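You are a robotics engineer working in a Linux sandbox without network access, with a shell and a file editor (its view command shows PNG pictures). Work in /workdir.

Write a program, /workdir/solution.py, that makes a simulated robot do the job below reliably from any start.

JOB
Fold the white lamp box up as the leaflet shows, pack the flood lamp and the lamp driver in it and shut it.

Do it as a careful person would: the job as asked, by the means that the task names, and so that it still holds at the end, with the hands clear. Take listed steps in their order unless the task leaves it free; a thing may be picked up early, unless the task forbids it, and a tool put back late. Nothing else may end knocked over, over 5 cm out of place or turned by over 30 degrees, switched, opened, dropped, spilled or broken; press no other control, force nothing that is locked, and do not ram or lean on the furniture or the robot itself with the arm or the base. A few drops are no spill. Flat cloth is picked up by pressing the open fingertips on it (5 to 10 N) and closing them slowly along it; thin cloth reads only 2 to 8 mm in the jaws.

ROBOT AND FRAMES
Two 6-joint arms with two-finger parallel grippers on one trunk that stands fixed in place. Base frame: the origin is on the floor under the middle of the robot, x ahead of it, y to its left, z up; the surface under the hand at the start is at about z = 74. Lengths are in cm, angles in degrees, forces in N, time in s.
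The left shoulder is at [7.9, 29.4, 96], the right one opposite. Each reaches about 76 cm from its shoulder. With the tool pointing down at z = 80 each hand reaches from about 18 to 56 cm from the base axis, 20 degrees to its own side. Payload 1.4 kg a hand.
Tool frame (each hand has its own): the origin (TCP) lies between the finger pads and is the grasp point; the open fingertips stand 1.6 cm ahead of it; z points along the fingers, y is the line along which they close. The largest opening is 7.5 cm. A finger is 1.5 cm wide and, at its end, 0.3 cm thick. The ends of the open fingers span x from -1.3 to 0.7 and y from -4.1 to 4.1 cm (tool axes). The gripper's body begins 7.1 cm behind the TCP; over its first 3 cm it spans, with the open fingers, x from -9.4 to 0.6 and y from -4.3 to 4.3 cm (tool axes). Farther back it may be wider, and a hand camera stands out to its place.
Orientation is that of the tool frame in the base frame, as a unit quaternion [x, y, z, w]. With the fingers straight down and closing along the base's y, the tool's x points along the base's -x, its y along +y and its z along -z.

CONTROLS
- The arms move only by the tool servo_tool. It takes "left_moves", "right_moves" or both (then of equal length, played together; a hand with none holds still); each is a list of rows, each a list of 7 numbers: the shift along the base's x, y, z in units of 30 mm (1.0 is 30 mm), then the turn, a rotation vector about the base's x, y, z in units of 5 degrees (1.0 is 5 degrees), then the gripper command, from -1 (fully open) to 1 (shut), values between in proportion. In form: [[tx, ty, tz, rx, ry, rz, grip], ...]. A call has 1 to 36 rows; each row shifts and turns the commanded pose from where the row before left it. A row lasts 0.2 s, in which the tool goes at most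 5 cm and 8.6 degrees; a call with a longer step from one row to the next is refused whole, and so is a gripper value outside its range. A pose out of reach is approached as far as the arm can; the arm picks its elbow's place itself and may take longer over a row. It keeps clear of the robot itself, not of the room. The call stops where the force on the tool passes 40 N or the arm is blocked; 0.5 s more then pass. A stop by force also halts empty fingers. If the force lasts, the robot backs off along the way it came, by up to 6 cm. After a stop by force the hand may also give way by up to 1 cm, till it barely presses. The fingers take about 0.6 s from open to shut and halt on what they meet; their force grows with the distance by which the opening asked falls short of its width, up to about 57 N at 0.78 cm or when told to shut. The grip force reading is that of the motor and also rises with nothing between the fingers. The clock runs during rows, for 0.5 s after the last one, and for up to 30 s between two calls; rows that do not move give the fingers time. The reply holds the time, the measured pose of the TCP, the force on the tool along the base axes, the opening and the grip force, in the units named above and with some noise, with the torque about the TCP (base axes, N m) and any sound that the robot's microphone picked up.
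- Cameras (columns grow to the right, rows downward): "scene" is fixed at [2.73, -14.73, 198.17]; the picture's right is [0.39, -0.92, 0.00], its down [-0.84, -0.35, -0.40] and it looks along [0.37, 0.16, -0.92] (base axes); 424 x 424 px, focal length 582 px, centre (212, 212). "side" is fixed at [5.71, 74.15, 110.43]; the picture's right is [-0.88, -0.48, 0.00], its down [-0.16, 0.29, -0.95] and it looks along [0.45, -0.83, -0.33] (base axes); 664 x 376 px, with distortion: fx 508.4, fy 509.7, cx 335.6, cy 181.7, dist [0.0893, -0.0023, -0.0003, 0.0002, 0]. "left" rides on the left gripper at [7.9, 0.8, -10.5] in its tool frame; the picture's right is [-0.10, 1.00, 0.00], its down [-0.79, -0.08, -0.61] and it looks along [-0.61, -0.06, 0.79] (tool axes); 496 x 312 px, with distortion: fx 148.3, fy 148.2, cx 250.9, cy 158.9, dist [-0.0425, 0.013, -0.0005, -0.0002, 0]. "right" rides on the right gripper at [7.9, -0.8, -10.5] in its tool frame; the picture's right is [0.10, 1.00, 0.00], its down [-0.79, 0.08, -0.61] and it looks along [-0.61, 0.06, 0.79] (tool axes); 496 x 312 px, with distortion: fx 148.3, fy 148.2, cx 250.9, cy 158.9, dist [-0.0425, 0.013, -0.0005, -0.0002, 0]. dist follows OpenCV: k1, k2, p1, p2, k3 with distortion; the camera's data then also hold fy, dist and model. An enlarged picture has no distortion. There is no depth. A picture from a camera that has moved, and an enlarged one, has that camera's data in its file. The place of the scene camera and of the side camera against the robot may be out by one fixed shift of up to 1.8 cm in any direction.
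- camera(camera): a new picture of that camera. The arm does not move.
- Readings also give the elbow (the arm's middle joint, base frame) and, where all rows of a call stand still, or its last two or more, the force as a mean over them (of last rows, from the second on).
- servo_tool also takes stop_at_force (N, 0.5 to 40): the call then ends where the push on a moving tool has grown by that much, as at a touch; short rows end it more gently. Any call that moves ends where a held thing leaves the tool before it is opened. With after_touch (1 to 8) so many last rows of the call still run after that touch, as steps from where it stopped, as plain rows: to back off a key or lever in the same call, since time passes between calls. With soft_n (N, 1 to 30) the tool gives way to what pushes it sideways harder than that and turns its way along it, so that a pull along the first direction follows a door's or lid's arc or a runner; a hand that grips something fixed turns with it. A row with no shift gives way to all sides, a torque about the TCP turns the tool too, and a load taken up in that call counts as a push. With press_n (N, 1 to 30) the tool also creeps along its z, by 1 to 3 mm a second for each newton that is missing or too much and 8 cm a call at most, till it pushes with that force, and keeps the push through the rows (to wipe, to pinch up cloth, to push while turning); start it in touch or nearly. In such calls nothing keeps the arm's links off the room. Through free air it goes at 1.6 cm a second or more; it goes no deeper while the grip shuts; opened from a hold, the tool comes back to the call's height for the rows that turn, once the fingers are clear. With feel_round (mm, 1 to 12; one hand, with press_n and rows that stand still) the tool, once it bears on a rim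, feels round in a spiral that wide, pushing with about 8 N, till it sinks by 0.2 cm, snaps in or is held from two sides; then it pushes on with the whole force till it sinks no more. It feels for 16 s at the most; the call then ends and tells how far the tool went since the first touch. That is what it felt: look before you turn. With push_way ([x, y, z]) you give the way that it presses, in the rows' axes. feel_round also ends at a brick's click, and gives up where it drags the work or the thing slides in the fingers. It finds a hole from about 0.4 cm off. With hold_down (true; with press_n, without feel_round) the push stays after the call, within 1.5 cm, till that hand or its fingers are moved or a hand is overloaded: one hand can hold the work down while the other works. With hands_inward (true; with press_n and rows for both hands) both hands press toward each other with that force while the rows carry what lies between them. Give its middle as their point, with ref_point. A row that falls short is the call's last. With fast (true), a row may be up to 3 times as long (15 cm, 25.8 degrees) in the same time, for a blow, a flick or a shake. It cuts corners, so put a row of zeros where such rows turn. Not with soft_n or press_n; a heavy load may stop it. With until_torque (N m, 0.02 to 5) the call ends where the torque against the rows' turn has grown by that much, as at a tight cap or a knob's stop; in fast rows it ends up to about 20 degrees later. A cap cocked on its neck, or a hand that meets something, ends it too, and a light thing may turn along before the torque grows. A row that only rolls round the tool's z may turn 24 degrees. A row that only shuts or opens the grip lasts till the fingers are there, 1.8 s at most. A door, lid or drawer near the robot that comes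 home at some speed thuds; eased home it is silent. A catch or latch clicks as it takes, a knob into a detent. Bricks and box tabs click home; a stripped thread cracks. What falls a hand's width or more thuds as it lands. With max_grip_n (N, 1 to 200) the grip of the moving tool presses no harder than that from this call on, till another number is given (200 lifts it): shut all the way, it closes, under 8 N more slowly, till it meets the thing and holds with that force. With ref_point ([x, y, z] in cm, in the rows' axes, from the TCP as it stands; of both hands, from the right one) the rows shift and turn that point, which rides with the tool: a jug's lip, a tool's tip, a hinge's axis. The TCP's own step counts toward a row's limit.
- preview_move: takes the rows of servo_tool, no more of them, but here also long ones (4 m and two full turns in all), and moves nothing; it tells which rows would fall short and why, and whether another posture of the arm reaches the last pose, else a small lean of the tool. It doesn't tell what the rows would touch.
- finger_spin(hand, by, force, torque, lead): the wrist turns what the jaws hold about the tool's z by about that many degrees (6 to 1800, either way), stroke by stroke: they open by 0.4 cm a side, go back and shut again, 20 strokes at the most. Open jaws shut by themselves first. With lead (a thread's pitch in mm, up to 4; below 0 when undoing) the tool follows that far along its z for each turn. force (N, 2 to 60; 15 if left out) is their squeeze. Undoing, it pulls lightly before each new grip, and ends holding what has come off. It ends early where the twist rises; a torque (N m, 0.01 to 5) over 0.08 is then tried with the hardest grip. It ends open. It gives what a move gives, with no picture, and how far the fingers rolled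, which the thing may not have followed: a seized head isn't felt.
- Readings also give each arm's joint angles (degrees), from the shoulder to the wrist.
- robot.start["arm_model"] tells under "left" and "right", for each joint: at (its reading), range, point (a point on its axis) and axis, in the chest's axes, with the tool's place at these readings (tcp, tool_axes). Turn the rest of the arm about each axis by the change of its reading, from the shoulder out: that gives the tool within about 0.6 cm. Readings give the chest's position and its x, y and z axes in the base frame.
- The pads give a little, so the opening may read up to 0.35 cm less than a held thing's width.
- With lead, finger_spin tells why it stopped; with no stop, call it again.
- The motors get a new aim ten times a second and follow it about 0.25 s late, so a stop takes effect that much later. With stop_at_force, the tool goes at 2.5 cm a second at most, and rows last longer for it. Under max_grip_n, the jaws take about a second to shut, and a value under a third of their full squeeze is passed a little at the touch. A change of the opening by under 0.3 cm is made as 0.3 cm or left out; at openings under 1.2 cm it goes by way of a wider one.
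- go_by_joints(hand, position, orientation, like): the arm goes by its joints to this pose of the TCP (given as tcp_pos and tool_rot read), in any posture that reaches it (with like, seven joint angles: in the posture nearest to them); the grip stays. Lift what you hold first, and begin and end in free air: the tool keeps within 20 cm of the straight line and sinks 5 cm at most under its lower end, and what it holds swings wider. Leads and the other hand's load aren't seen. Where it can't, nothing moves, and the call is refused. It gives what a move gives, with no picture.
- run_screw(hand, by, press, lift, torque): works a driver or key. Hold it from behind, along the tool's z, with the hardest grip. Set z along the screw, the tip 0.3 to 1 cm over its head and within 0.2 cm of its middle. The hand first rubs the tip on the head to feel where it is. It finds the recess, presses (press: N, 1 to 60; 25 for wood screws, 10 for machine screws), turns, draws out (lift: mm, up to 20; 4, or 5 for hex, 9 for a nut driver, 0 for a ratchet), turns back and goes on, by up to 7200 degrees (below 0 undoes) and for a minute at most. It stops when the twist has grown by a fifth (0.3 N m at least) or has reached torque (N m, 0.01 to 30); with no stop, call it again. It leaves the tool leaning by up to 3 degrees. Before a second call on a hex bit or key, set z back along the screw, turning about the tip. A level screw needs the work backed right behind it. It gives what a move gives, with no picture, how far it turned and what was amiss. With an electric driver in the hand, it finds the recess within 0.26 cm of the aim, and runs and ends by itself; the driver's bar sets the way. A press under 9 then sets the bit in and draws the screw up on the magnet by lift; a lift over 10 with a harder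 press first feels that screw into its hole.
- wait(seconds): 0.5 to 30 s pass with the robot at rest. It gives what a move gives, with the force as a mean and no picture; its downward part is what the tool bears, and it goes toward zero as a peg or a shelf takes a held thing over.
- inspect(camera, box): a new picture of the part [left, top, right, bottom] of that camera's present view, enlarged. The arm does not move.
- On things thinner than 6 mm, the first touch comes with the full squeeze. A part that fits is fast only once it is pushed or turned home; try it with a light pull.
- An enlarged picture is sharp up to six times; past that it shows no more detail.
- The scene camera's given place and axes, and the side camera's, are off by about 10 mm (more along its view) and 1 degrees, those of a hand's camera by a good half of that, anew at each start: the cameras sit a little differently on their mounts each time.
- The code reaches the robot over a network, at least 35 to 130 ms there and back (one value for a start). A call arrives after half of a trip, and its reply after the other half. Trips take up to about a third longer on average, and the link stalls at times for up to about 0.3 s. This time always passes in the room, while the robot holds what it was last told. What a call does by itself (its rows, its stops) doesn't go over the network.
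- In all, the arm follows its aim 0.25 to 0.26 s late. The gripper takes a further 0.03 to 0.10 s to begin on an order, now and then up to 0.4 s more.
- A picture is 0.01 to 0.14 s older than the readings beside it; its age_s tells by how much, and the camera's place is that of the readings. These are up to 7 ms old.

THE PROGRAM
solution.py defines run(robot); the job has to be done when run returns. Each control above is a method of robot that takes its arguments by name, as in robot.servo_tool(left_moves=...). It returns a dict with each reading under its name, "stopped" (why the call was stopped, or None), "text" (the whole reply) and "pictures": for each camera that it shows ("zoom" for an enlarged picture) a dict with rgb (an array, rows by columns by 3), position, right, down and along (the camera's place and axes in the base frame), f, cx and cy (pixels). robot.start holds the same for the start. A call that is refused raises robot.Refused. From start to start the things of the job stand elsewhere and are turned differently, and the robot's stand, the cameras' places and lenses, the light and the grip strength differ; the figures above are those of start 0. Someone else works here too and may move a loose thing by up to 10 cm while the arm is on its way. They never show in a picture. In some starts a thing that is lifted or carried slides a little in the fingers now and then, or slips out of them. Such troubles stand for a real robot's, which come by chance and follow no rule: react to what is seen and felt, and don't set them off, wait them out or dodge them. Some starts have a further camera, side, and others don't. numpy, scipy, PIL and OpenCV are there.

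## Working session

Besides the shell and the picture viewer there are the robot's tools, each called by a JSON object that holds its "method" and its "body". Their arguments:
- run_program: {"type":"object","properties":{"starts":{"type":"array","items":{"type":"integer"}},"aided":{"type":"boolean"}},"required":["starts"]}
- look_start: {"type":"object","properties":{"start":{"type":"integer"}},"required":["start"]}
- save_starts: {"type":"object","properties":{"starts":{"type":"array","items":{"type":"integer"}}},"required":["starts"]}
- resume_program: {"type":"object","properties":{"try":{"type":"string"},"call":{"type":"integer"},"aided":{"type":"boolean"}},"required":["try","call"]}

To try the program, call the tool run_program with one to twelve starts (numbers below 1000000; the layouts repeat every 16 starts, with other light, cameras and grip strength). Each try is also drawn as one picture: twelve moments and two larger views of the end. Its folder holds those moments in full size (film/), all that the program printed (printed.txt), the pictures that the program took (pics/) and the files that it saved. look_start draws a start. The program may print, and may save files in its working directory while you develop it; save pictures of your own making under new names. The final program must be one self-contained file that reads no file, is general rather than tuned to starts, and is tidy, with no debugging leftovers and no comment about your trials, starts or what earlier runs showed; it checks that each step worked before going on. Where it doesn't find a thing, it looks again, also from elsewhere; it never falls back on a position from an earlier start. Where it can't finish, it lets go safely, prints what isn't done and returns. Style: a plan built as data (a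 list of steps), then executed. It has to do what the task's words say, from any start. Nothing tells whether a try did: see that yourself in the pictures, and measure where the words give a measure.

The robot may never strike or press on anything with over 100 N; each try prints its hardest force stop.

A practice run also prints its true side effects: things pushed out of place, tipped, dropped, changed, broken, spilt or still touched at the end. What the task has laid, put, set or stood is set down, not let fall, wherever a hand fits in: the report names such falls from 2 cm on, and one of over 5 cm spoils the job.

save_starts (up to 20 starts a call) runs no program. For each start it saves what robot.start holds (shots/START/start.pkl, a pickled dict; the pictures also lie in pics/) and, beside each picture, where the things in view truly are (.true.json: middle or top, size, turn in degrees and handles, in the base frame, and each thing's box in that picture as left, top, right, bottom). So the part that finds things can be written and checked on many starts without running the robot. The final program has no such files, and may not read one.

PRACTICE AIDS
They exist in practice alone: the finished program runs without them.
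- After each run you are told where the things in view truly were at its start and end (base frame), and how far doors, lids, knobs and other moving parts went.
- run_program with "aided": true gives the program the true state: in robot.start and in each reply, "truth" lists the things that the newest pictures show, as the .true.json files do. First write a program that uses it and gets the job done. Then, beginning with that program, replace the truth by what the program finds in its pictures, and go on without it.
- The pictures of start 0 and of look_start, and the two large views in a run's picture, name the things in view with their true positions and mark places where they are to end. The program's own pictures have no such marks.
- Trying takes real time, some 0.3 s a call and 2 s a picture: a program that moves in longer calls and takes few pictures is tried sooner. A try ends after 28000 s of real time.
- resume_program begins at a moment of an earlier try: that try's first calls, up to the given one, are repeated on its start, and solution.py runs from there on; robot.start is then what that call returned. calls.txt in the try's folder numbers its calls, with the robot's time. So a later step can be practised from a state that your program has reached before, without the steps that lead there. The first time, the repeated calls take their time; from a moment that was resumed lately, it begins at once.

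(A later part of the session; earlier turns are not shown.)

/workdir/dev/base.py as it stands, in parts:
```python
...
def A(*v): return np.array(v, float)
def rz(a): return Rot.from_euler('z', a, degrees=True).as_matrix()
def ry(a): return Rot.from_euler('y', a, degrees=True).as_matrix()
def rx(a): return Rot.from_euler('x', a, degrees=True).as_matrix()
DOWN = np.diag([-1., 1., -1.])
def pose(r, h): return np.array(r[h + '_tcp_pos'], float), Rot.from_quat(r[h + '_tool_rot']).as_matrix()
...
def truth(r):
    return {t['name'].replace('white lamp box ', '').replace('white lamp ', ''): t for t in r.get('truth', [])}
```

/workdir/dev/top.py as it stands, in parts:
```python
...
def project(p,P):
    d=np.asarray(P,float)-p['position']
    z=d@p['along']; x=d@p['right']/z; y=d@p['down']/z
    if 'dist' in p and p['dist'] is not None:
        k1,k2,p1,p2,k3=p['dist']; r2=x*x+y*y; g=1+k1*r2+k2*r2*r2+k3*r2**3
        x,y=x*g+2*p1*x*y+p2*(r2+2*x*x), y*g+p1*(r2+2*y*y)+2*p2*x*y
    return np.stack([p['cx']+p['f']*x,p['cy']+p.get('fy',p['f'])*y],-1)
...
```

```bash
cd /workdir; head -c 5000 runs/003_start0/printed.txt | sed 's/| l \[33.5[^|]*//' ; ls runs/003_start0/pics | tr '\n' ' '; cat > dev/mont.py <<'EOF'
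import sys
from PIL import Image, ImageDraw
import numpy as np
def mont(files, out, cols=3, scale=1.0, gain=1.0):
    ims=[Image.open(f).convert('RGB') for f in files]
    ims=[i.resize((int(i.width*scale),int(i.height*scale)),Image.LANCZOS) for i in ims]
    w=max(i.width for i in ims); h=max(i.height for i in ims)
    M=Image.new('RGB',(w*cols,h*((len(ims)+cols-1)//cols)))
    for k,i in enumerate(ims):
        if gain!=1: i=Image.fromarray((255*(np.asarray(i)/255.)**(1/gain)).astype(np.uint8))
        ImageDraw.Draw(i).text((3,3),files[k].split('/')[-1][:-4],fill=(255,255,0))
        M.paste(i,(k%cols*w,k//cols*h))
    M.save(out)
if __name__=='__main__':
    mont(sys.argv[4:],'/workdir/pics/m.png',int(sys.argv[1]),float(sys.argv[2]),float(sys.argv[3]))
EOF
python3 dev/mont.py 2 1 1.8 $(ls runs/003_start0/pics/*zoom.png | head -6)
```

```text
go right(30, -30, 95) t=2.0 | r [ 30.12 -29.8   94.79] rv[-0.11  1.03 -1.26] F[ 1.8 -0.7  1.3] g7.5,0.0  
   J [0.2, 4.2, 0.0, 107.7, 69.0, 90.0, 1.5] []
clock: 2.0
left_tcp_pos: [33.55, 21.1, 94.99]
left_tool_rot: [0.004, 1.0, 0.004, 0.002]
left_wrist_force: [-0.6, -0.9, -0.4]
left_ft_torque: [-0.01, 0.02, 0.0]
left_finger_gap: 7.5
left_finger_force: 0.0
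left_joint angles: [15.9, 13.3, 0.0, 96.5, 70.1, 90.5, 15.4]
left_elbow: [13.8, 27.81, 121.7]
right_tcp_pos: [30.12, -29.8, 94.79]
right_tool_rot: [0.011, 1.0, -0.001, -0.009]
right_wrist_force: [1.8, -0.7, 1.3]
right_ft_torque: [0.04, 0.03, -0.01]
right_finger_gap: 7.5
right_finger_force: 0.0
right_joint angles: [0.2, 4.2, 0.0, 107.7, 69.0, 90.0, 1.5]
right_elbow: [9.9, -30.0, 122.31]
right joints allow a turn about the tool's z of: [120.0, -120.0]
chest position: [-0.01, -0.01, 95.99]
chest axes: [[1.0, 0.0, 0.0], [0.0, 1.0, 0.0], [0.0, 0.0, 1.0]]
zero t=2.9 | r [ 30.12 -29.92  94.79] rv[ 0.    0.92 -0.34] F[ 1.2 -0.4  0.3] g7.5,0.1  
zero t=3.9 | r [ 30.11 -29.92  94.79] rv[ 0.    0.92 -0.34] F[ 1.2 -0.2  1.5] g7.5,0.1  
zero t=4.9 | r [ 30.11 -29.92  94.78] rv[ 0.    0.92 -0.34] F[1.7 0.3 1.1] g7.5,0.0  
+3mm x t=5.7 | r [ 30.11 -29.93  94.78] rv[ 0.    1.03 -0.23] F[ 1.1  0.1 -0.2] g7.5,0.0  
+3mm x t=6.5 | r [ 30.12 -29.94  94.78] rv[ 0.    1.03 -0.23] F[-1.   0.7  0.2] g7.5,0.0  
+3mm x t=7.2 | r [ 30.38 -29.93  94.94] rv[ 0.    0.46 -0.23] F[-1.1 -0.5 -0.8] g7.5,0.1  
+3mm x t=8.0 | r [ 30.62 -29.92  94.92] rv[ 0.    0.46 -0.23] F[-0.9  0.1 -1. ] g7.5,0.0  
-3mm z t=8.8 | r [ 30.71 -29.93  94.85] rv[ 0.    0.46 -0.23] F[-1.7  0.3  0.6] g7.5,0.1  
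-3mm z t=9.6 | r [ 30.96 -29.93  94.76] rv[ 0.   -0.11 -0.23] F[-1.2  0.9  0.3] g7.5,0.0  
-3mm z t=10.3 | r [ 31.26 -29.95  94.69] rv[ 0.   -0.8  -0.23] F[0.1 0.  1.1] g7.5,0.0  
-3mm z t=11.1 | r [ 31.29 -29.95  94.41] rv[ 0.   -0.8  -0.23] F[-0.3  0.9  0.9] g7.5,0.1  
+3mm z t=11.9 | r [ 31.32 -29.94  94.4 ] rv[ 0.   -0.92 -0.23] F[ 0.1 -0.2 -0.2] g7.5,0.1  
+3mm z t=12.7 | r [ 31.27 -29.97  94.42] rv[ 0.   -0.8  -0.23] F[-0.7 -0.3  0. ] g7.5,0.1  
+3mm z t=13.4 | r [ 31.01 -29.94  94.48] rv[ 0.   -0.11 -0.11] F[-1.1 -0.6 -0.5] g7.5,0.0  
+3mm z t=14.2 | r [ 30.99 -29.95  94.8 ] rv[ 0.    0.   -0.11] F[-1.2  0.7 -0.8] g7.5,0.0  
go left(30, 32, 86) t=15.8 | l [29.4  31.98 86.03] rv[ 1.04  1.85 27.07] F[1.4 0.3 0.1] g7.5,0.1 | r [ 30.95 -29.95  94.82] rv[ 0.    0.11 -0.11] F[-1.1 -0.5  0.2] g7.5,0.0  
   J [-7.8, 9.3, 0.0, 123.2, 49.4, 90.8, 19.3] []
go left(30, 32, 86) t=17.1 | l [30.39 31.98 85.77] rv[-0.35 -0.81 28.02] F[ 1.4 -0.4 -0.2] g0.0,44.1 | r [ 30.96 -29.95  94.83] rv[ 0.    0.11 -0.11] F[-1.1  0.5  0.1] g7.5,0.0  
   J [-8.3, 9.1, 0.0, 123.7, 46.4, 89.7, 19.7] []
go left(30, 32, 86) t=20.5 | l [30.58 32.15 86.03] rv[ -0.96  -0.24 -58.82] F[ 1.7  0.4 -0.9] g0.0,43.9 | r [ 30.99 -29.95  94.85] rv[ 0.    0.11 -0.11] F[-0.9  0.2 -2.4] g7.5,0.0  
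   J [2.9, 6.3, 0.0, 126.2, 47.7, 89.1, -55.9] []
go left(30, 32, 86) t=21.8 | l [29.87 31.78 86.04] rv[ -0.85   0.   -63.5 ] F[1.3 0.6 0.4] g7.48,0.1 | r [ 31.01 -29.97  94.85] rv[ 0.    0.   -0.11] F[-2.2  0.1 -1.2] g7.5,0.0  
   J [4.3, 4.3, 0.0, 128.4, 47.6, 89.3, -59.2] []
go left(30, 32, 86) t=23.9 | l [29.59 31.93 86.08] rv[ -0.23  -0.12 -17.95] F[-1.  -0.1  0. ] g7.48,0.0 | r [ 31.03 -29.97  94.86] rv[ 0.    0.   -0.11] F[-0.9  0.  -1.2] g7.5,0.0  
   J [-1.3, 7.9, 0.0, 124.4, 47.7, 89.8, -19.2] []
every row is in reach
{'position': array([  2.73, -14.73, 198.17]), 'right': array([ 0.39, -0.92,  0.  ]), 'down': array([-0.84, -0.35, -0.4 ]), 'along': array([ 0.37,  0.16, -0.92]), 'f': 2744.1, 'cx': 221.4, 'cy': -108.4, 'age_s': 0.05} dict_keys(['stopped', 'text', '4.71 times; it has an f, cx and cy of its own', 'pictures'])
000_left.json 000_left.png 000_right.json 000_right.png 000_scene.json 000_scene.png 000_side.json 000_side.png 020_zoom.json 020_zoom.png 023_zoom.json 023_zoom.png 024_zoom.json 024_zoom.png 026_zoom.json 026_zoom.png 028_zoom.json 028_zoom.png 031_zoom.json 031_zoom.png 033_zoom.json 033_zoom.png 034_zoom.json 034_zoom.png 035_zoom.json 035_zoom.png 036_zoom.json 036_zoom.png 
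```

View /workdir/pics/m.png

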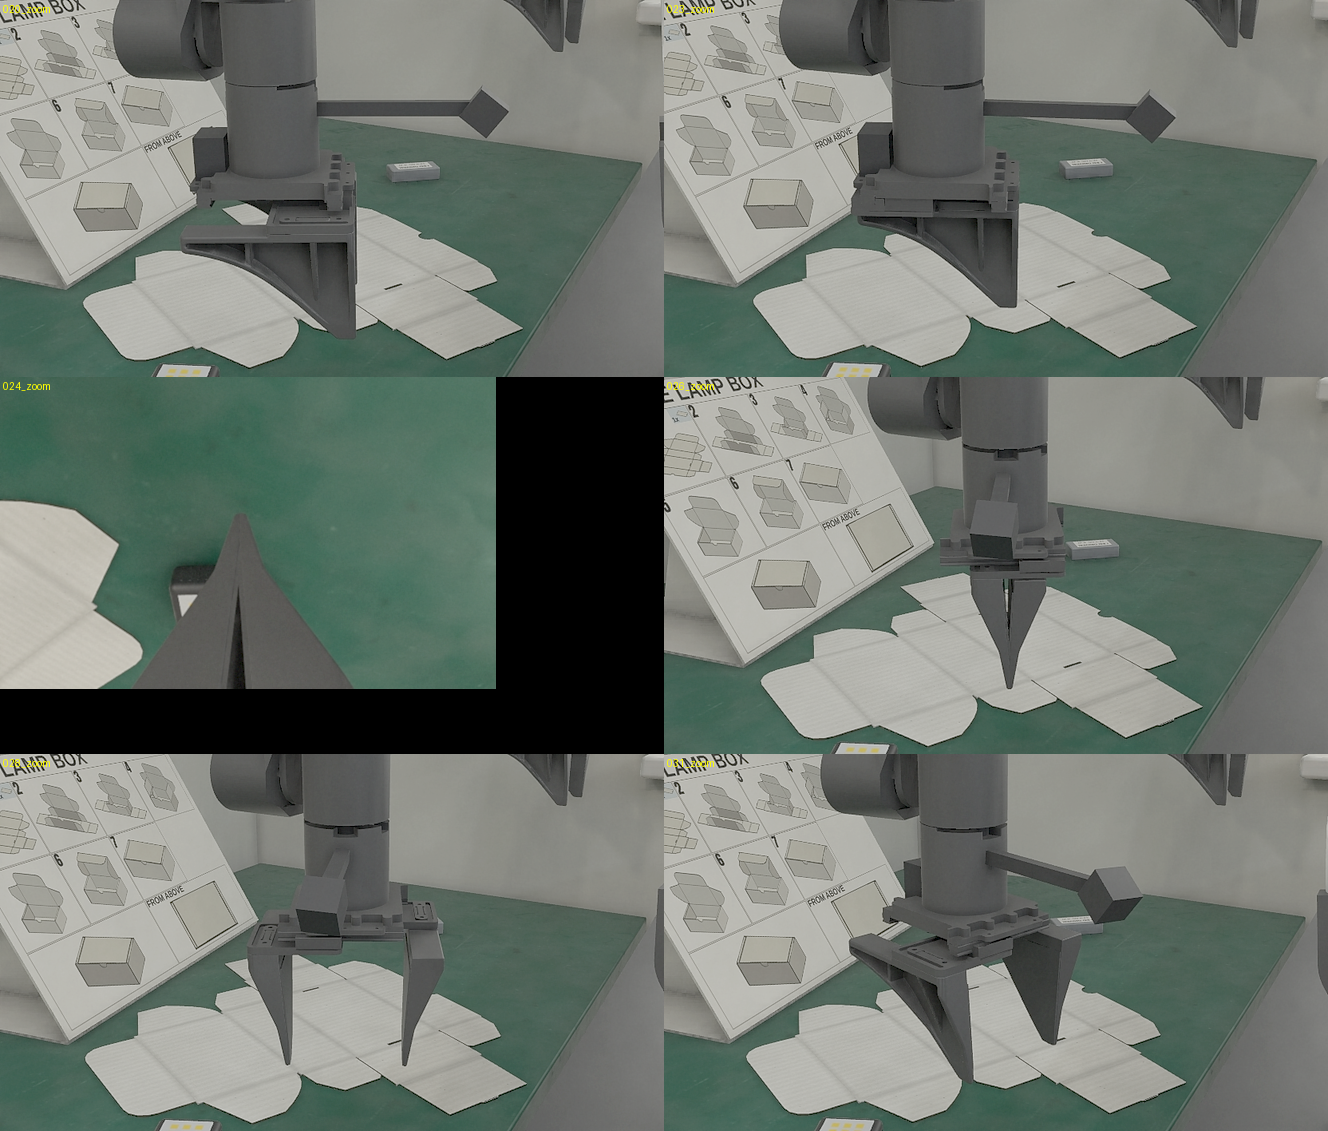

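```bash
cd /workdir; cat > /tmp/f.py <<'EOF'
import json,numpy as np,cv2,sys,pickle
sys.path.insert(0,'dev')
from base import *
from top import project
from PIL import Image
def load(f):
    d=json.load(open(f+'.json')); d={k:(np.array(v) if isinstance(v,list) else v) for k,v in d.items()}; d['rgb']=np.array(Image.open(f+'.png').convert('RGB')); return d
out=[]
for f,p,rv,ax in [('023',[30.39,31.98,85.77],[-0.35,-0.81,28.02],0),('026',[30.58,32.15,86.03],[-0.96,-0.24,-58.82],1)]:
    c=load(f'runs/003_start0/pics/{f}_zoom'); R=Rot.from_rotvec(rv,degrees=True).as_matrix()@DOWN
    S=30; a=np.arange(-12,12,1/S) if ax==0 else np.arange(-7,7,1/S); z=np.arange(-18,4,1/S)
    Z,U=np.meshgrid(z,a,indexing='ij'); P=np.stack([U,U*0,Z] if ax==0 else [U*0+.6,U,Z],-1)@R.T+p
    uv=project(c,P).astype(np.float32); im=cv2.remap(c['rgb'],uv[...,0],uv[...,1],cv2.INTER_CUBIC); im=(255*(im/255)**.5).astype(np.uint8)
    for zz in range(-18,4):
        for aa in range(int(a[0]),int(a[-1])+1): cv2.circle(im,(int((aa-a[0])*S),int((zz+18)*S)),1 if aa%5 or zz%5 else 2,(255,0,0) if aa==0 or zz==0 else (255,255,0),-1)
    out.append(im)
Image.fromarray(np.hstack(out)).save('pics/m.png')
# blank
S=22; u=np.arange(-24,24,1/S); v=np.arange(29,-13,-1/S); V,U=np.meshgrid(v,u,indexing='ij')
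P=np.stack([U,V,U*0],-1)@rz(-27).T+[44.1,5.0,74.15]
acc=np.zeros(U.shape+(3,),np.uint8)
for f in ['033','034','035','036']:
    c=load(f'runs/003_start0/pics/{f}_zoom'); uv=project(c,P).astype(np.float32); im=cv2.remap(c['rgb'],uv[...,0],uv[...,1],cv2.INTER_CUBIC)
    m=(uv>3).all(-1)&(uv<420).all(-1); acc[m]=im[m]
cv2.imwrite('pics/blank_raw.png',acc[...,::-1])
im=(255*(acc/255)**.6).astype(np.uint8)
for vv in range(-12,29):
    for uu in range(-23,24): cv2.circle(im,(int((uu+24)*S),int((29-vv)*S)),1 if uu%5 or vv%5 else 2,(255,0,0) if uu==0 or vv==0 else (0,0,255),-1)
Image.fromarray(im).save('pics/m2.png')
EOF
python3 /tmp/f.py
```

```text
(no output)
```

View /workdir/pics/m.png

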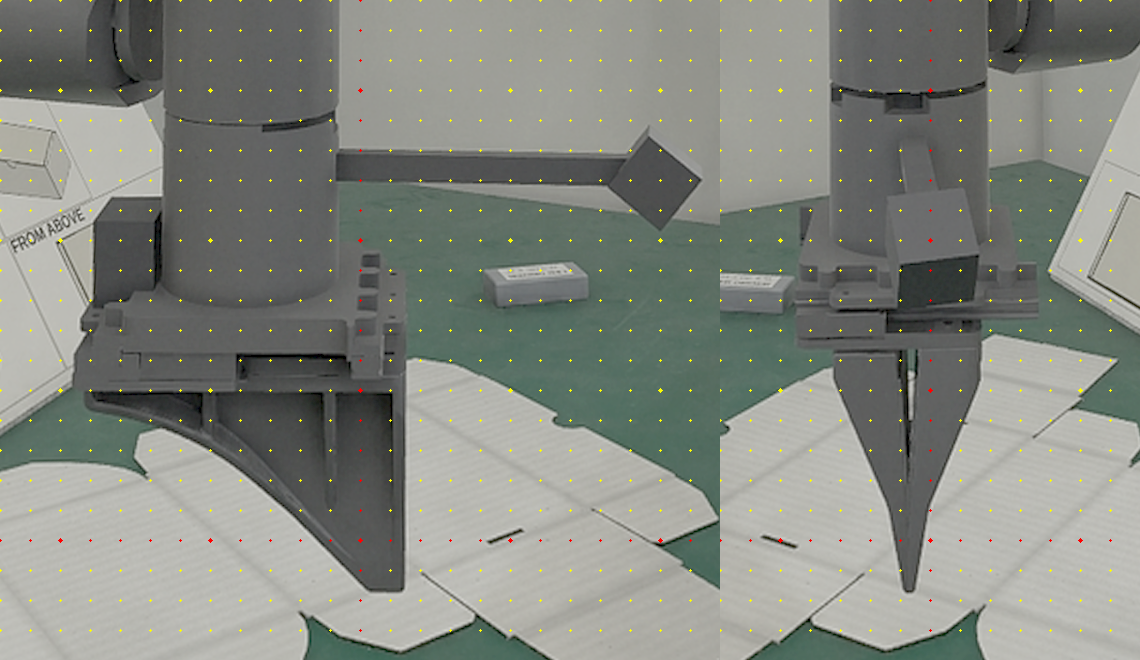

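View /workdir/pics/m2.png

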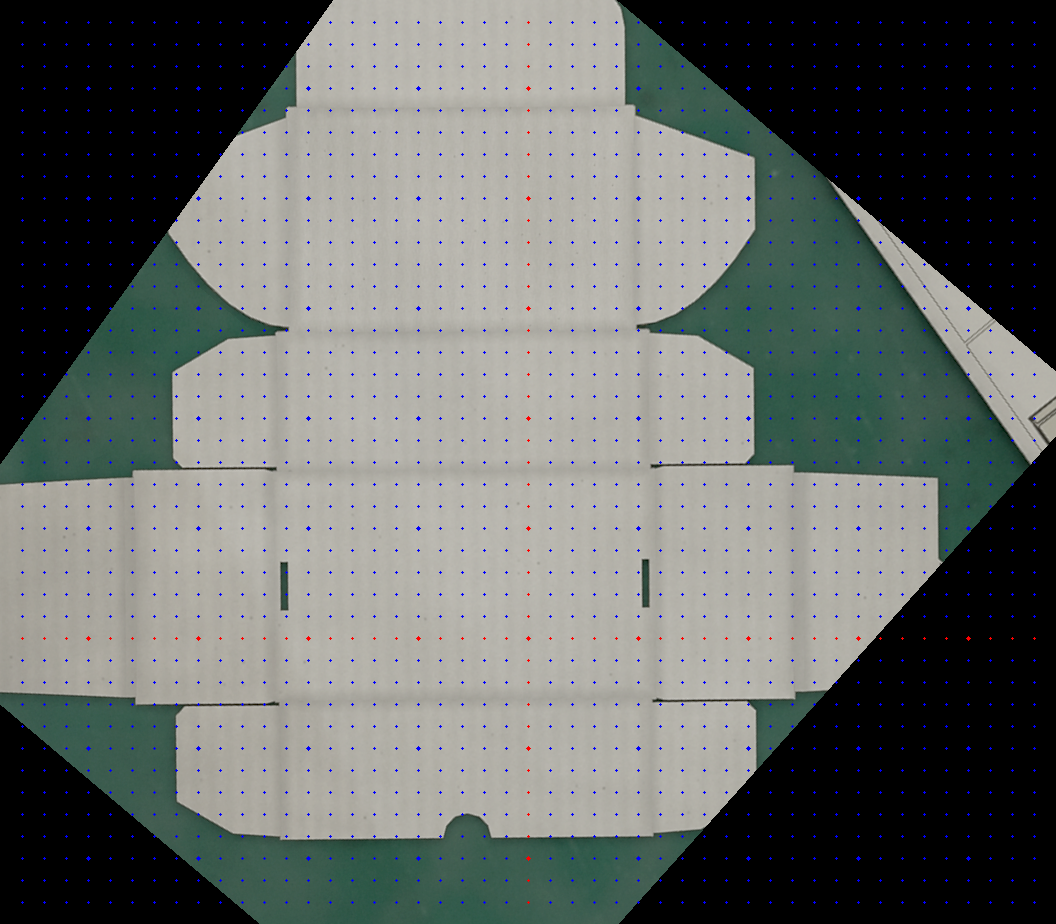

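```bash
cd /workdir
cat > dev/kin.py <<'EOF'
LIMITS = A([-148, 173], [-88, 118], [2, 175], [-88, 88], [2, 178], [-118, 118])
SIDE = {'left': 1, 'right': -1}
def fk(h, q):
    s = SIDE[h]
    R = rz(-s * q[0]); p = A(6, 30 * s, 96) + R @ A(2, 0, 0); pts = [p]
    p = p + R @ ry(q[1]) @ A(0, 0, 26.4); pts.append(p)
    p = p + R @ ry(q[1] + q[2] - 13.76) @ A(0, 0, 25.22); pts.append(p)
    R = R @ ry(q[1] + q[2] + q[3]); p = p + R @ A(0, 0, 7.4); pts.append(p)
    R = R @ rx(s * (90 - q[4])) @ rz(-s * q[5])
    return p + R @ A(4.36, 0, 16.64), R, pts
def ik(h, p, R):
    s = SIDE[h]
    w = p - R @ A(4.36, 0, 16.64) - A(6, 30 * s, 96)
    az = np.degrees(np.arctan2(w[1], w[0]))
    pitch, roll, spin = Rot.from_matrix(rz(-az) @ R).as_euler('YXZ', degrees=True)
    pitch = pitch % 360
    a = np.hypot(w[0], w[1]) - 2 - 7.4 * np.sin(np.radians(pitch)); b = w[2] - 7.4 * np.cos(np.radians(pitch))
    d = np.hypot(a, b); c = (d * d - 26.4 ** 2 - 25.22 ** 2) / (2 * 26.4 * 25.22)
    e = np.arccos(np.clip(c, -1, 1))
    q2 = np.degrees(np.arctan2(a, b) - np.arctan2(25.22 * np.sin(e), 26.4 + 25.22 * np.cos(e))); q3 = np.degrees(e) + 13.76
    q = A(-s * az, q2, q3, pitch - q2 - q3, 90 - s * roll, -s * spin)
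    return q, min(np.min(q - LIMITS[:, 0]), np.min(LIMITS[:, 1] - q), 4 * (51.6 - d))
EOF
cat > /tmp/k.py <<'EOF'
exec(open('dev/base.py').read()); exec(open('dev/kin.py').read())
for s in [0,1,6,12]:
    st=pickle.load(open(f'shots/{s}/start.pkl','rb'))
    for h in SIDE:
        q=np.delete(st[h+'_joint angles'],2); p,R,_=fk(h,q); p1,R1=pose(st,h)
        print(h,p-p1,Rot.from_matrix(R@R1.T).as_rotvec(degrees=True),q,ik(h,p1,R1))
for yaw in (0,-45,-90,-135):
  print('left yaw',yaw)
  for x in range(55,15,-5): print(x,[int(ik('left',A(x,y,75.6),rz(yaw)@DOWN)[1]) for y in range(25,-20,-5)])
EOF
python3 /tmp/k.py
```

```text
left [ 0.02  0.02 -0.  ] [ 0.02  0.09 -0.04] [15.9 13.3 96.5 70.2 90.5 15.4] (array([15.93, 13.16, 96.65, 70.09, 90.5 , 15.47]), np.float64(17.90989144525591))
right [ 0.05  0.01 -0.01] [0.1  0.   0.03] [32.1 17.2 91.3 71.4 89.4 31.5] (array([32.17, 17.13, 91.37, 71.45, 89.49, 31.6 ]), np.float64(16.552408092786393))
left [-0.01  0.01 -0.01] [0.   0.07 0.03] [-26.4  24.3  80.8  74.3  90.6 -25.8] (array([-26.39,  24.23,  80.86,  74.24,  90.57, -25.82]), np.float64(13.760845411278495))
right [ 0.01 -0.02 -0.  ] [ 0.11 -0.03 -0.04] [ 8.2 12.  83.9 84.2 89.3  7.9] (array([ 8.29, 12.03, 83.86, 84.25, 89.4 ,  7.94]), np.float64(3.7482051515996346))
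left [ 0.01 -0.   -0.03] [-0.01  0.11  0.14] [-23.8   6.3  98.7  75.9  90.5 -23.2] (array([-23.81,   6.18,  98.74,  75.88,  90.47, -23.35]), np.float64(12.12231498097698))
right [ 0.04 -0.03  0.02] [-0.11 -0.02  0.  ] [-43.2   5.2 106.3  68.5  90.3 -42.4] (array([-43.25,   5.19, 106.37,  68.54,  90.24, -42.45]), np.float64(19.462405729018073))
left [ 0.04 -0.   -0.  ] [ 0.07 -0.08  0.  ] [47.1 22.3 84.  73.3 90.2 46.3] (array([47.09, 22.23, 84.1 , 73.27, 90.09, 46.29]), np.float64(14.734286009035358))
right [ 0.01  0.01 -0.04] [-0.01  0.07  0.06] [15.2 12.3 97.8 69.9 89.3 14.8] (array([15.19, 12.2 , 97.83, 69.9 , 89.31, 14.85]), np.float64(18.09670751646405))
left yaw 0
55 [0, -3, -7, -14, -21, -30, -41, -52, -65]
50 [19, 16, 11, 4, -3, -13, -24, -37, -50]
45 [39, 35, 30, 22, 13, 2, -8, -22, -36]
40 [51, 50, 47, 40, 30, 19, 6, -7, -22]
35 [57, 57, 54, 51, 46, 34, 20, 5, -10]
30 [44, 47, 53, 57, 53, 47, 33, 17, 1]
25 [32, 35, 41, 49, 58, 52, 45, 28, 11]
20 [20, 24, 31, 40, 50, 56, 50, 37, 19]
left yaw -45
55 [3, 0, -6, -13, -22, -32, -44, -56, -69]
50 [22, 18, 12, 4, -5, -16, -28, -41, -55]
45 [42, 37, 30, 21, 11, 0, -13, -26, -41]
40 [52, 50, 47, 39, 27, 15, 1, -13, -28]
35 [55, 57, 54, 50, 43, 29, 14, 0, -17]
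30 [43, 47, 54, 56, 51, 42, 26, 10, -6]
25 [31, 36, 43, 52, 56, 50, 37, 20, 2]
20 [20, 26, 34, 44, 55, 53, 46, 28, 9]
left yaw -90
55 [14, 9, 3, -4, -14, -25, -37, -50, -64]
50 [33, 28, 21, 12, 2, -9, -22, -35, -50]
45 [41, 47, 39, 29, 18, 5, -7, -22, -37]
40 [43, 50, 51, 46, 34, 20, 5, -9, -25]
35 [45, 53, 57, 53, 47, 33, 18, 1, -15]
30 [36, 42, 49, 58, 52, 46, 29, 12, -5]
25 [25, 31, 40, 49, 57, 50, 38, 20, 2]
20 [15, 22, 32, 42, 54, 54, 46, 27, 8]
left yaw -135
55 [-7, -1, 4, 8, -1, -12, -24, -37, -51]
50 [-5, 0, 6, 12, 15, 3, -9, -23, -38]
45 [-4, 3, 9, 15, 21, 18, 4, -10, -26]
40 [-2, 5, 13, 19, 25, 29, 17, 1, -14]
35 [0, 9, 17, 24, 30, 34, 29, 12, -4]
30 [4, 15, 23, 30, 36, 40, 39, 22, 4]
25 [9, 22, 31, 38, 43, 47, 47, 30, 11]
20 [8, 16, 25, 36, 47, 54, 50, 35, 16]
```

```bash
cd /workdir; cat > dev/ctl.py <<'EOF'
TIP = A(0.05, 0, 1.6)
def grip_value(gap): return float(np.clip(1 - gap / 3.75, -1, 1))
class Ctl:
    def __init__(s, robot):
        s.robot = robot; s.r = robot.start; s.cmd = {}; s.gap = {}; s.th = truth(robot.start); s.cams = dict(robot.start.get('pictures', {}))
        for h in SIDE: s.sync(h); s.gap[h] = s.r[h + '_finger_gap'] if s.r[h + '_finger_gap'] > 0.6 else 0
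    def sync(s, h): s.cmd[h] = s.at(h)
    def at(s, h):
        p, R = pose(s.r, h); return p + R @ TIP, R
    def path(s, h, way, step, turn):
        p, R = s.cmd[h]; g = s.gap[h]; out = []
        for w in way:
            p1 = p if w[0] is None else np.asarray(w[0], float); R1 = R if len(w) < 2 or w[1] is None else w[1]; g1 = g if len(w) < 3 else w[2]
            rv = Rot.from_matrix(R1 @ R.T).as_rotvec()
            n = int(max(1, np.ceil(np.linalg.norm(p1 - p) / step - 1e-6), np.ceil(np.degrees(np.linalg.norm(rv)) / turn - 1e-6)))
            out += [(p + (p1 - p) * k / n, Rot.from_rotvec(rv * k / n).as_matrix() @ R, g + (g1 - g) * k / n) for k in range(1, n + 1)]
            p, R, g = p1, R1, g1
        return out
    def move(s, left=None, right=None, step=2.5, turn=7.0, tag='', **kw):
        paths = {h: s.path(h, w, step, turn) for h, w in (('left', left), ('right', right)) if w is not None}
        n = max(map(len, paths.values()))
        for P in paths.values(): P += [P[-1]] * (n - len(P))
        for i in range(0, n, 36):
            args = {}
            for h, P in paths.items():
                p, R = s.cmd[h]; rows_ = []
                for p1, R1, g in P[i:i + 36]:
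                    rows_.append([*map(float, ((p1 - R1 @ TIP) - (p - R @ TIP)) / 3), *map(float, Rot.from_matrix(R1 @ R.T).as_rotvec(degrees=True) / 5), grip_value(g)])
                    p, R = p1, R1
                args[h + '_moves'] = rows_; s.cmd[h] = (p, R); s.gap[h] = g
            s.r = s.robot.servo_tool(**args, **kw)
            if s.r['stopped'] or 'press_n' in kw:
                for h in paths: s.sync(h)
                break
        o = f"{tag} t={s.r['clock']}"
        for h in paths:
            p, R = s.at(h)
            o += f" | {h[0]} {p} err{p - paths[h][-1][0]} rv{Rot.from_matrix(R @ paths[h][-1][1].T).as_rotvec(degrees=True).round(1)} F{np.array(s.r[h+'_wrist_force'])} g{s.r[h+'_finger_gap']}"
        extra = [l for l in s.r['text'].split('\n') if not l.startswith(('left', 'right', 'chest', 'clock'))]
        print(o, s.r['stopped'] or '', extra or '')
        return s.r
    def zoom(s, cam, P, half=12):
        c = s.cams[cam]; d = np.asarray(P) - c['position']; z = d @ c['along']; H, W = c['rgb'].shape[:2]
        u = c['cx'] + c['f'] * (d @ c['right']) / z; v = c['cy'] + c['f'] * (d @ c['down']) / z
        w = c['f'] * half / z; hh = w * H / W
        r = s.robot.inspect(camera=cam, box=[int(max(0, u - w)), int(max(0, v - hh)), int(min(W, u + w)), int(min(H, v + hh))]); s.note(r); return r
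    def look(s, cam):
        r = s.robot.camera(camera=cam); s.cams[cam] = r['pictures'][cam]; s.note(r); return r
    def note(s, r):
        t = truth(r); s.th.update(t)
        if t: print('   T', {''.join(w[0] for w in k.split()) if ' ' in k else k: int(round(v['now'])) for k, v in sorted(t.items()) if 'now' in v and abs(v['now']) > 0.5}, [(t['box']['centre'], t['box']['yaw'], t['box']['tilt'])] if 'box' in t else '')
    def frame(s):
        b = s.th['box']; s.B = rz(b['yaw']); s.c = A(b['centre'][0], b['centre'][1], 74)
    def W(s, u, v, z): return s.c + s.B @ A(u, v, z)
EOF
cat > dev/e2.py <<'EOF'
def run(robot):
    c = Ctl(robot); c.frame(); W = c.W; B = c.B
    RL = B @ rz(90) @ DOWN
    c.move(left=[(W(-23.5, 2.5, 12), RL, 0)], right=[(W(4, 0, 12), RL, 0)])
    c.move(left=[(W(-23.5, 2.5, 2), RL, 0)], right=[(W(4, 0, 2), RL, 0)])
    c.move(right=[(W(4, 0, -2),)], step=0.2, stop_at_force=5, tag='r touch')
    c.move(right=[(None,)] * 6, press_n=12, hold_down=True, tag='hold')
    for k in range(10):
        c.move(left=[(W(-23.5, 2.5, 1.5 - 0.3 * k),)], tag='l down')
    c.zoom('side', W(-18, 0, 2), 10); c.look('left')
    z = -1.2
    for k in range(9):
        c.move(left=[(W(-23 + 0.4 * k, 2.5, z),)], tag='l in')
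    c.zoom('side', W(-18, 0, 2), 10); c.look('left')
    for k in range(1, 9):
        c.move(left=[(W(-19.8 + 0.05 * k, 2.5, z + 0.5 * k),)], tag='l up')
        if k % 2 == 0: c.zoom('side', W(-18, 0, 2), 10)
    c.look('left')
EOF
cat dev/base.py dev/kin.py dev/ctl.py dev/e2.py > solution.py
```

```text
(no output)
```

{"method": "run_program", "body": {"starts": [6], "aided": true}}

```text
start 6: the program ran to its end; ended at 33 s after 40 calls; force stops 0; side effects: sales box is still touched; picture: runs/004_start6/film.png
truly, at the start (base frame, cm): white lamp box middle [36.3, -8.8, 74.1], turned -78.0 degrees; flood lamp middle [45.5, 28.2, 75.2], turned -37.0 degrees; white lamp box inside top [36.7, -8.8, 74.2], turned -78.0 degrees; lamp driver middle [42.7, -39.7, 74.9], turned -148.0 degrees; red plug middle [37.2, 54.6, 74.6], turned -90.0 degrees; red lead middle [27.9, 56.9, 74.3]; red plug middle [37.2, 59.3, 74.6], turned -90.0 degrees; white lamp box right inner wall middle [40.0, -26.8, 74.1], turned to -0.0 degrees (shut 90.0, open 0.0); white lamp box right front ear middle [30.6, -20.8, 74.1], turned to -0.0 degrees (shut 90.0, open 0.0); white lamp box right wall top middle [39.3, -23.6, 74.1], turned to -0.0 degrees (shut 90.0, open 0.0); white lamp box right outer wall middle [38.7, -20.3, 74.1], turned to -0.0 degrees (shut 90.0, open 0.0); white lamp box left inner wall middle [32.6, 9.1, 74.1], turned to -0.0 degrees (shut 90.0, open 0.0); white lamp box left wall top middle [33.3, 5.9, 74.1], turned to -0.0 degrees (shut 90.0, open 0.0); white lamp box front wall middle [28.3, -10.5, 74.1], turned to 0.0 degrees (shut 90.0, open 0.0); white lamp box right back ear middle [46.3, -17.6, 74.1], turned to 0.0 degrees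 (shut 90.0, open 0.0)
truly, at the end (base frame, cm): white lamp box middle [36.3, -8.9, 74.1], turned -78.0 degrees; flood lamp middle [45.5, 28.2, 75.2], turned -37.0 degrees; white lamp box inside top [36.7, -8.8, 74.2], turned -78.0 degrees; lamp driver middle [42.7, -39.7, 74.9], turned -148.0 degrees; white lamp box left inner wall middle [32.6, 9.1, 74.2], turned to 1.1 degrees (shut 90.0, open 0.0); white lamp box left wall top middle [33.3, 5.9, 74.1], turned to 1.0 degrees (shut 90.0, open 0.0); white lamp box right outer wall middle [38.7, -20.3, 74.1], turned to 0.0 degrees (shut 90.0, open 0.0); white lamp box back wall middle [44.3, -7.2, 74.1], turned to 0.0 degrees (shut 90.0, open 0.0); white lamp box right back ear middle [46.3, -17.6, 74.1], turned to 0.0 degrees (shut 90.0, open 0.0); white lamp box left outer wall middle [33.9, 2.6, 74.1], turned to 0.1 degrees (shut 90.0, open 0.0); white lamp box front wall middle [28.3, -10.5, 74.1], turned to 0.0 degrees (shut 90.0, open 0.0); white lamp box right front ear middle [30.6, -20.8, 74.1], turned to 0.0 degrees (shut 90.0, open 0.0); white lamp box right wall top middle [39.3, -23.6, 74.1], turned to -0.0 degrees (shut 90.0, open 0.0); white lamp box left back ear middle [42.0, 3.1, 74.1], turned to 0.0 degrees (shut 90.0, open 0.0); white lamp box right inner wall middle [40.0, -26.8, 74.1], turned to -0.0 degrees (shut 90.0, open 0.0); white lamp box left front ear middle [26.3, -0.1, 74.1], turned to 0.0 degrees (shut 90.0, open 0.0)
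truly, parts that move: white lamp box right inner wall turns from 90 (shut) to 0 (open) degrees: -0 at the start, -0 to -0 on the way, -0 at the end; white lamp box right front ear turns from 90 (shut) to 0 (open) degrees: -0 at the start, -0 to -0 on the way, 0 at the end; white lamp box right wall top turns from 90 (shut) to 0 (open) degrees: -0 at the start, -0 to -0 on the way, -0 at the end; white lamp box right outer wall turns from 90 (shut) to 0 (open) degrees: -0 at the start, -0 to -0 on the way, 0 at the end; white lamp box left inner wall turns from 90 (shut) to 0 (open) degrees: -0 at the start, -0 to 1.9 on the way, 1.1 at the end; white lamp box left wall top turns from 90 (shut) to 0 (open) degrees: -0 at the start, -0 to 2.1 on the way, 1 at the end; white lamp box front wall turns from 90 (shut) to 0 (open) degrees: 0 at the start, 0 to 0 on the way, 0 at the end; white lamp box right back ear turns from 90 (shut) to 0 (open) degrees: 0 at the start, 0 to 0 on the way, 0 at the end
 t=17.9 | l [34.45 14.35 74.73] err[ 0.59 -0.36  1.33] rv[-0.9 -1.5 -0.4] F[-0.1  0.   0.5] g0.0  
l down t=18.6 | l [34.46 14.44 74.34] err[ 0.6  -0.27  1.24] rv[-0.9 -1.5 -0.3] F[0.1 0.7 0.6] g0.0  
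l down t=19.4 | l [34.46 14.4  74.06] err[ 0.6  -0.31  1.26] rv[-0.9 -1.5 -0.3] F[-0.7  0.   1.4] g0.0  
   T {} [([36.3, -8.8, 74.1], -78.0, 0)]
   T {} [([36.3, -8.8, 74.1], -78.0, 0)]
l in t=20.4 | l [34.35 14.29 73.96] err[0.39 0.08 1.16] rv[-0.9 -1.4 -0.5] F[-0.1  1.9  2.7] g0.0  
l in t=21.2 | l [34.36 14.24 73.95] err[0.32 0.41 1.15] rv[-0.3 -1.2 -0.6] F[-1.6  2.3  3.9] g0.0  
l in t=21.9 | l [34.36 14.04 73.95] err[0.23 0.61 1.15] rv[ 0.4 -1.2 -0.7] F[0.2 2.5 3.8] g0.0  
l in t=22.7 | l [34.34 13.8  73.96] err[0.12 0.76 1.16] rv[ 0.7 -1.3 -0.6] F[-0.6  1.9  1.2] g0.0  
l in t=23.5 | l [34.31 13.59 73.95] err[0.01 0.93 1.15] rv[ 0.9 -1.1 -0.6] F[-1.   2.5  1. ] g0.0  
l in t=24.3 | l [34.34 13.31 73.96] err[-0.04  1.05  1.16] rv[ 1.1 -0.9 -0.7] F[-1.4  3.2  2.2] g0.0  
l in t=25.1 | l [34.36 12.92 73.96] err[-0.1   1.05  1.16] rv[ 1.2 -0.7 -0.6] F[-1.2  2.1  1.7] g0.0  
l in t=25.8 | l [34.39 12.66 73.94] err[-0.16  1.18  1.14] rv[ 1.3 -0.6 -0.6] F[-1.   2.8  3.4] g0.0  
l in t=26.6 | l [34.44 12.36 73.97] err[-0.19  1.28  1.17] rv[ 1.5 -0.4 -0.6] F[-1.1  2.5  3. ] g0.0  
   T {} [([36.3, -8.8, 74.1], -78.0, 0)]
   T {} [([36.3, -8.8, 74.1], -78.0, 0)]
l up t=27.5 | l [34.41 12.09 74.  ] err[-0.23  1.06  0.7 ] rv[ 1.2 -0.5 -0.6] F[-1.2  2.9  1.2] g0.0  
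l up t=28.3 | l [34.44 12.1  74.14] err[-0.21  1.11  0.34] rv[ 1.3 -0.2 -0.6] F[-0.3  2.8 -0.6] g0.0  
   T {} [([36.3, -8.8, 74.1], -78.0, 0)]
l up t=29.1 | l [34.41 12.07 74.32] err[-0.25  1.13  0.02] rv[ 1.4  0.  -0.5] F[-0.6  2.6 -0.3] g0.0  
l up t=29.9 | l [34.39 12.09 74.38] err[-0.28  1.2  -0.42] rv[ 1.6  0.1 -0.4] F[ 0.5  2.3 -0.1] g0.0  
   T {'liw': 1, 'low': 1, 'lwt': 1} [([36.3, -8.8, 74.1], -78.0, 0)]
l up t=30.8 | l [34.38 12.11 74.58] err[-0.3   1.27 -0.72] rv[ 1.8  0.3 -0.4] F[-0.2  2.6 -0.2] g0.0  
l up t=31.6 | l [34.38 12.04 75.1 ] err[-0.31  1.25 -0.7 ] rv[ 1.8  0.4 -0.4] F[ 0.9  2.2 -1.7] g0.0  
   T {'liw': 2, 'low': 2, 'lwt': 2} [([36.3, -8.9, 74.1], -78.0, 0)]
l up t=32.4 | l [34.34 11.26 75.69] err[-0.36  0.51 -0.61] rv[ 0.6  0.4 -0.6] F[-0.1 -0.2 -0.5] g0.0  
l up t=33.2 | l [34.31 11.25 76.17] err[-0.41  0.56 -0.63] rv[ 0.7  0.5 -0.5] F[ 0.  -0.2 -0.5] g0.0  
   T {'liw': 1, 'lwt': 1} [([36.3, -8.9, 74.1], -78.0, 0)]
   T {'liw': 1, 'lwt': 1} [([36.3, -8.9, 74.1], -78.0, 0)]
```

```bash
cd /workdir; head -18 runs/004_start6/printed.txt; python3 dev/mont.py 3 0.8 1.6 $(ls runs/004_start6/pics/0[1-9]*.png)
```

```text
 t=4.0 | l [33.32 14.91 86.34] err[-0.53  0.2   0.34] rv[-0.   0.2 -0.5] F[-2.1  0.6 -1.1] g0.0 | r [ 37.22 -12.5   86.03] err[0.09 0.21 0.03] rv[ 1.1 -0.6  0.9] F[-1.6 -0.5 -0.5] g0.0  
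 t=5.4 | l [33.58 14.76 76.63] err[-0.27  0.05  0.63] rv[-0.   0.2 -0.4] F[0.1 0.3 0.2] g0.0 | r [ 37.07 -12.41  76.88] err[-0.06  0.3   0.88] rv[0.4 0.4 0.4] F[ 0.   0.  -0.2] g0.0  
r touch t=9.9 | r [ 37.65 -12.22  74.19] err[0.52 0.49 2.19] rv[ 1.1 -0.6  0.2] F[-0.3  0.3  3. ] g0.0 stopped in row 20 (right hand): the force on the tool changed by as much as was asked; the commanded pose now lies on the row's line, as far along as the tool got ["stopped in row 20 (right hand): the force on the tool changed by as much as was asked; the commanded pose now lies on the row's line, as far along as the tool got"]
hold t=11.7 | r [ 37.63 -12.17  74.03] err[-0.02  0.05 -0.16] rv[-0.  -0.   0.1] F[-0.6 -0.5  9.1] g0.0  
l down t=12.5 | l [34.13 14.53 76.54] err[ 0.27 -0.17  1.04] rv[-0.6 -0.9 -0.4] F[ 0.1 -0.4  0.8] g0.0  
l down t=13.2 | l [34.29 14.49 76.41] err[ 0.43 -0.22  1.21] rv[-0.8 -1.2 -0.3] F[0.2 0.7 1.2] g0.0  
l down t=14.0 | l [34.4  14.44 76.09] err[ 0.54 -0.27  1.19] rv[-0.8 -1.3 -0.3] F[0.8 0.6 0.5] g0.0  
l down t=14.8 | l [34.46 14.35 75.93] err[ 0.6  -0.36  1.33] rv[-0.9 -1.5 -0.4] F[-0.7  0.8  0.1] g0.0  
l down t=15.6 | l [34.39 14.41 75.66] err[ 0.53 -0.3   1.36] rv[-0.9 -1.5 -0.4] F[0.2 0.  1.4] g0.0  
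l down t=16.3 | l [34.35 14.36 75.26] err[ 0.49 -0.34  1.26] rv[-0.9 -1.4 -0.4] F[0.  0.2 0.9] g0.0  
l down t=17.1 | l [34.44 14.35 74.99] err[ 0.58 -0.36  1.29] rv[-0.9 -1.5 -0.4] F[0.9 0.1 0.5] g0.0  
l down t=17.9 | l [34.45 14.35 74.73] err[ 0.59 -0.36  1.33] rv[-0.9 -1.5 -0.4] F[-0.1  0.   0.5] g0.0  
l down t=18.6 | l [34.46 14.44 74.34] err[ 0.6  -0.27  1.24] rv[-0.9 -1.5 -0.3] F[0.1 0.7 0.6] g0.0  
l down t=19.4 | l [34.46 14.4  74.06] err[ 0.6  -0.31  1.26] rv[-0.9 -1.5 -0.3] F[-0.7  0.   1.4] g0.0  
   T {} [([36.3, -8.8, 74.1], -78.0, 0)]
   T {} [([36.3, -8.8, 74.1], -78.0, 0)]
l in t=20.4 | l [34.35 14.29 73.96] err[0.39 0.08 1.16] rv[-0.9 -1.4 -0.5] F[-0.1  1.9  2.7] g0.0  
l in t=21.2 | l [34.36 14.24 73.95] err[0.32 0.41 1.15] rv[-0.3 -1.2 -0.6] F[-1.6  2.3  3.9] g0.0  
```

View /workdir/pics/m.png

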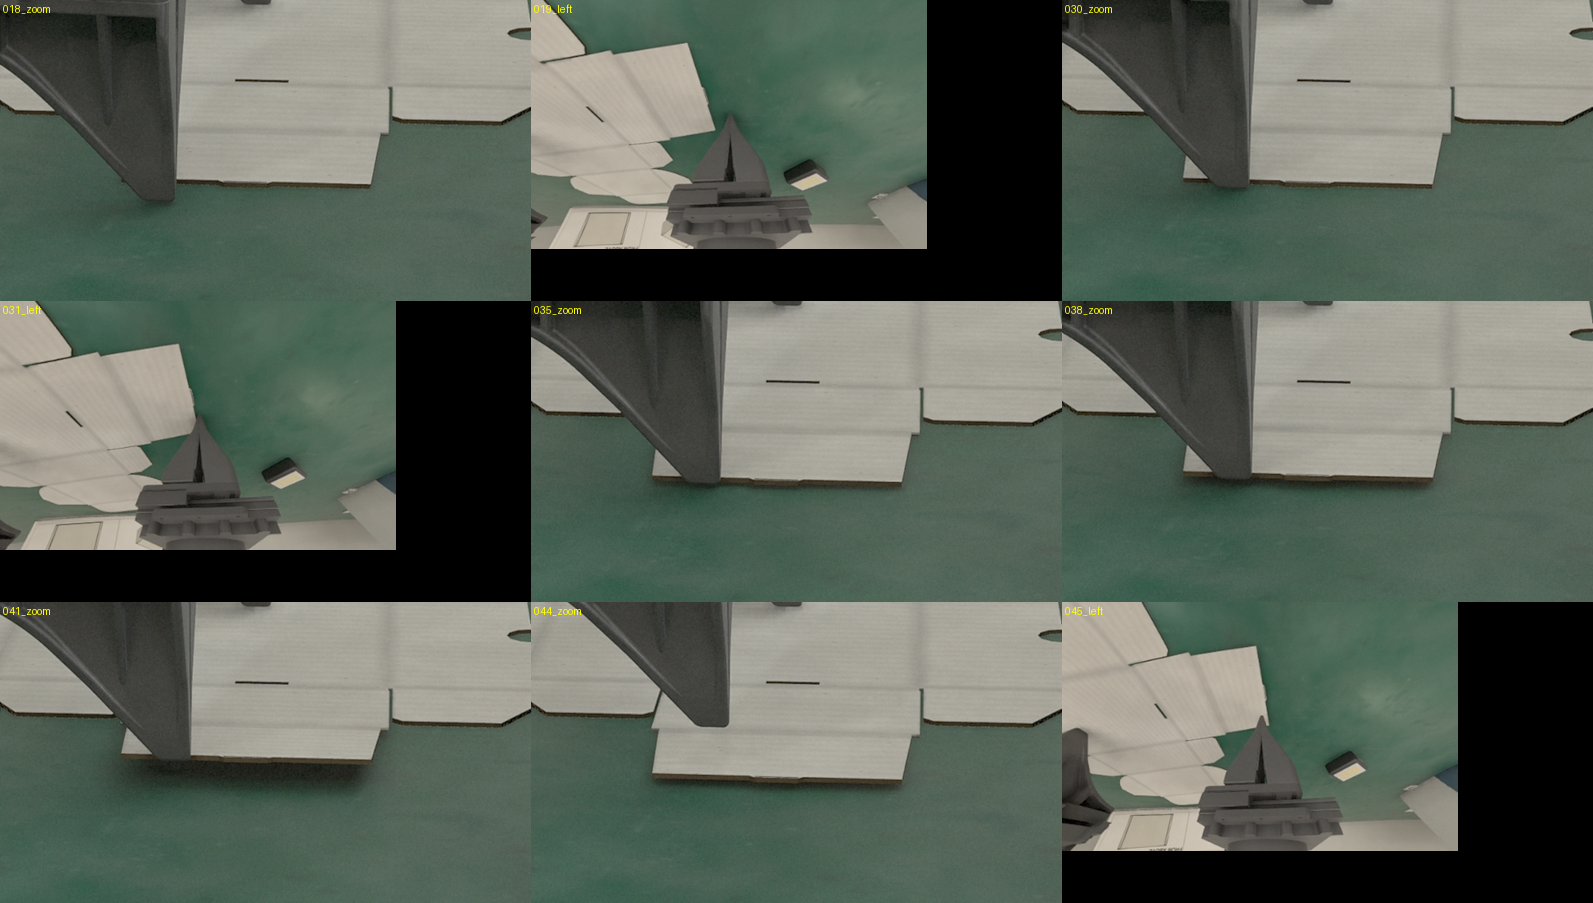

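```bash
cd /workdir; cat > dev/e3.py <<'EOF'
def run(robot):
    c = Ctl(robot); c.frame(); W = c.W; B = c.B
    R0 = B @ rz(90) @ DOWN
    RR = B @ ry(20) @ rz(90) @ DOWN
    RL = B @ rx(15) @ DOWN
    c.move(left=[(W(-6, -13.5, 12), RL, 0)], right=[(W(7, 2, 12), RR, 0)])
    c.move(left=[(W(-6, -13.5, 2), RL, 0)], right=[(W(7, 2, -1), RR, 0)])
    c.move(right=[(None,)] * 6, press_n=12, hold_down=True, tag='hold')
    c.move(left=[(W(-6, -13.5, -1.5),)], step=1)
    c.move(left=[(W(-6, -8.0, -1.5),)], step=0.7)
    c.zoom('side', W(-5, -7, 3), 12)
    def arc(a, r): return W(-6, -5.1 - r * np.cos(np.radians(a)), r * np.sin(np.radians(a)))
    c.move(left=[(W(-6, -8.0, 1),)], step=0.7)
    c.zoom('side', W(-5, -7, 3), 12)
    c.move(left=[(W(-6, -8.0, 2.5),)], step=0.7)
    c.zoom('side', W(-5, -7, 3), 12)
    c.move(left=[(W(-6, -8.5, 3.5),)], step=0.7)
    c.zoom('side', W(-5, -7, 3), 12)
    c.move(left=[(W(-6, -13.5, 3.5),)], step=1)
    c.zoom('side', W(-5, -7, 3), 12)
    for v in (-9, -7, -5.5, -4, -2.5, -1):
        c.move(left=[(W(-6, -13.5, -1),), (W(-6, -11, -0.5),), (W(-6, -9.5, 2),), (W(-6, v, 3),)], step=1, tag=f'push {v}')
        c.zoom('side', W(-5, -7, 3), 12)
        c.move(left=[(W(-6, -13.5, 3.5),)], step=1.5, tag='back')
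        c.zoom('side', W(-5, -7, 3), 12)
    robot.wait(seconds=10)
    c.zoom('side', W(-5, -7, 3), 12)
    robot.wait(seconds=30)
    c.zoom('side', W(-5, -7, 3), 12)
EOF
sed -i 's/print(o, s.r\[.stopped.\] or .., extra or ..)/print(o, extra or "")/' dev/ctl.py
cat dev/base.py dev/kin.py dev/ctl.py dev/e3.py > solution.py
```

```text
(no output)
```

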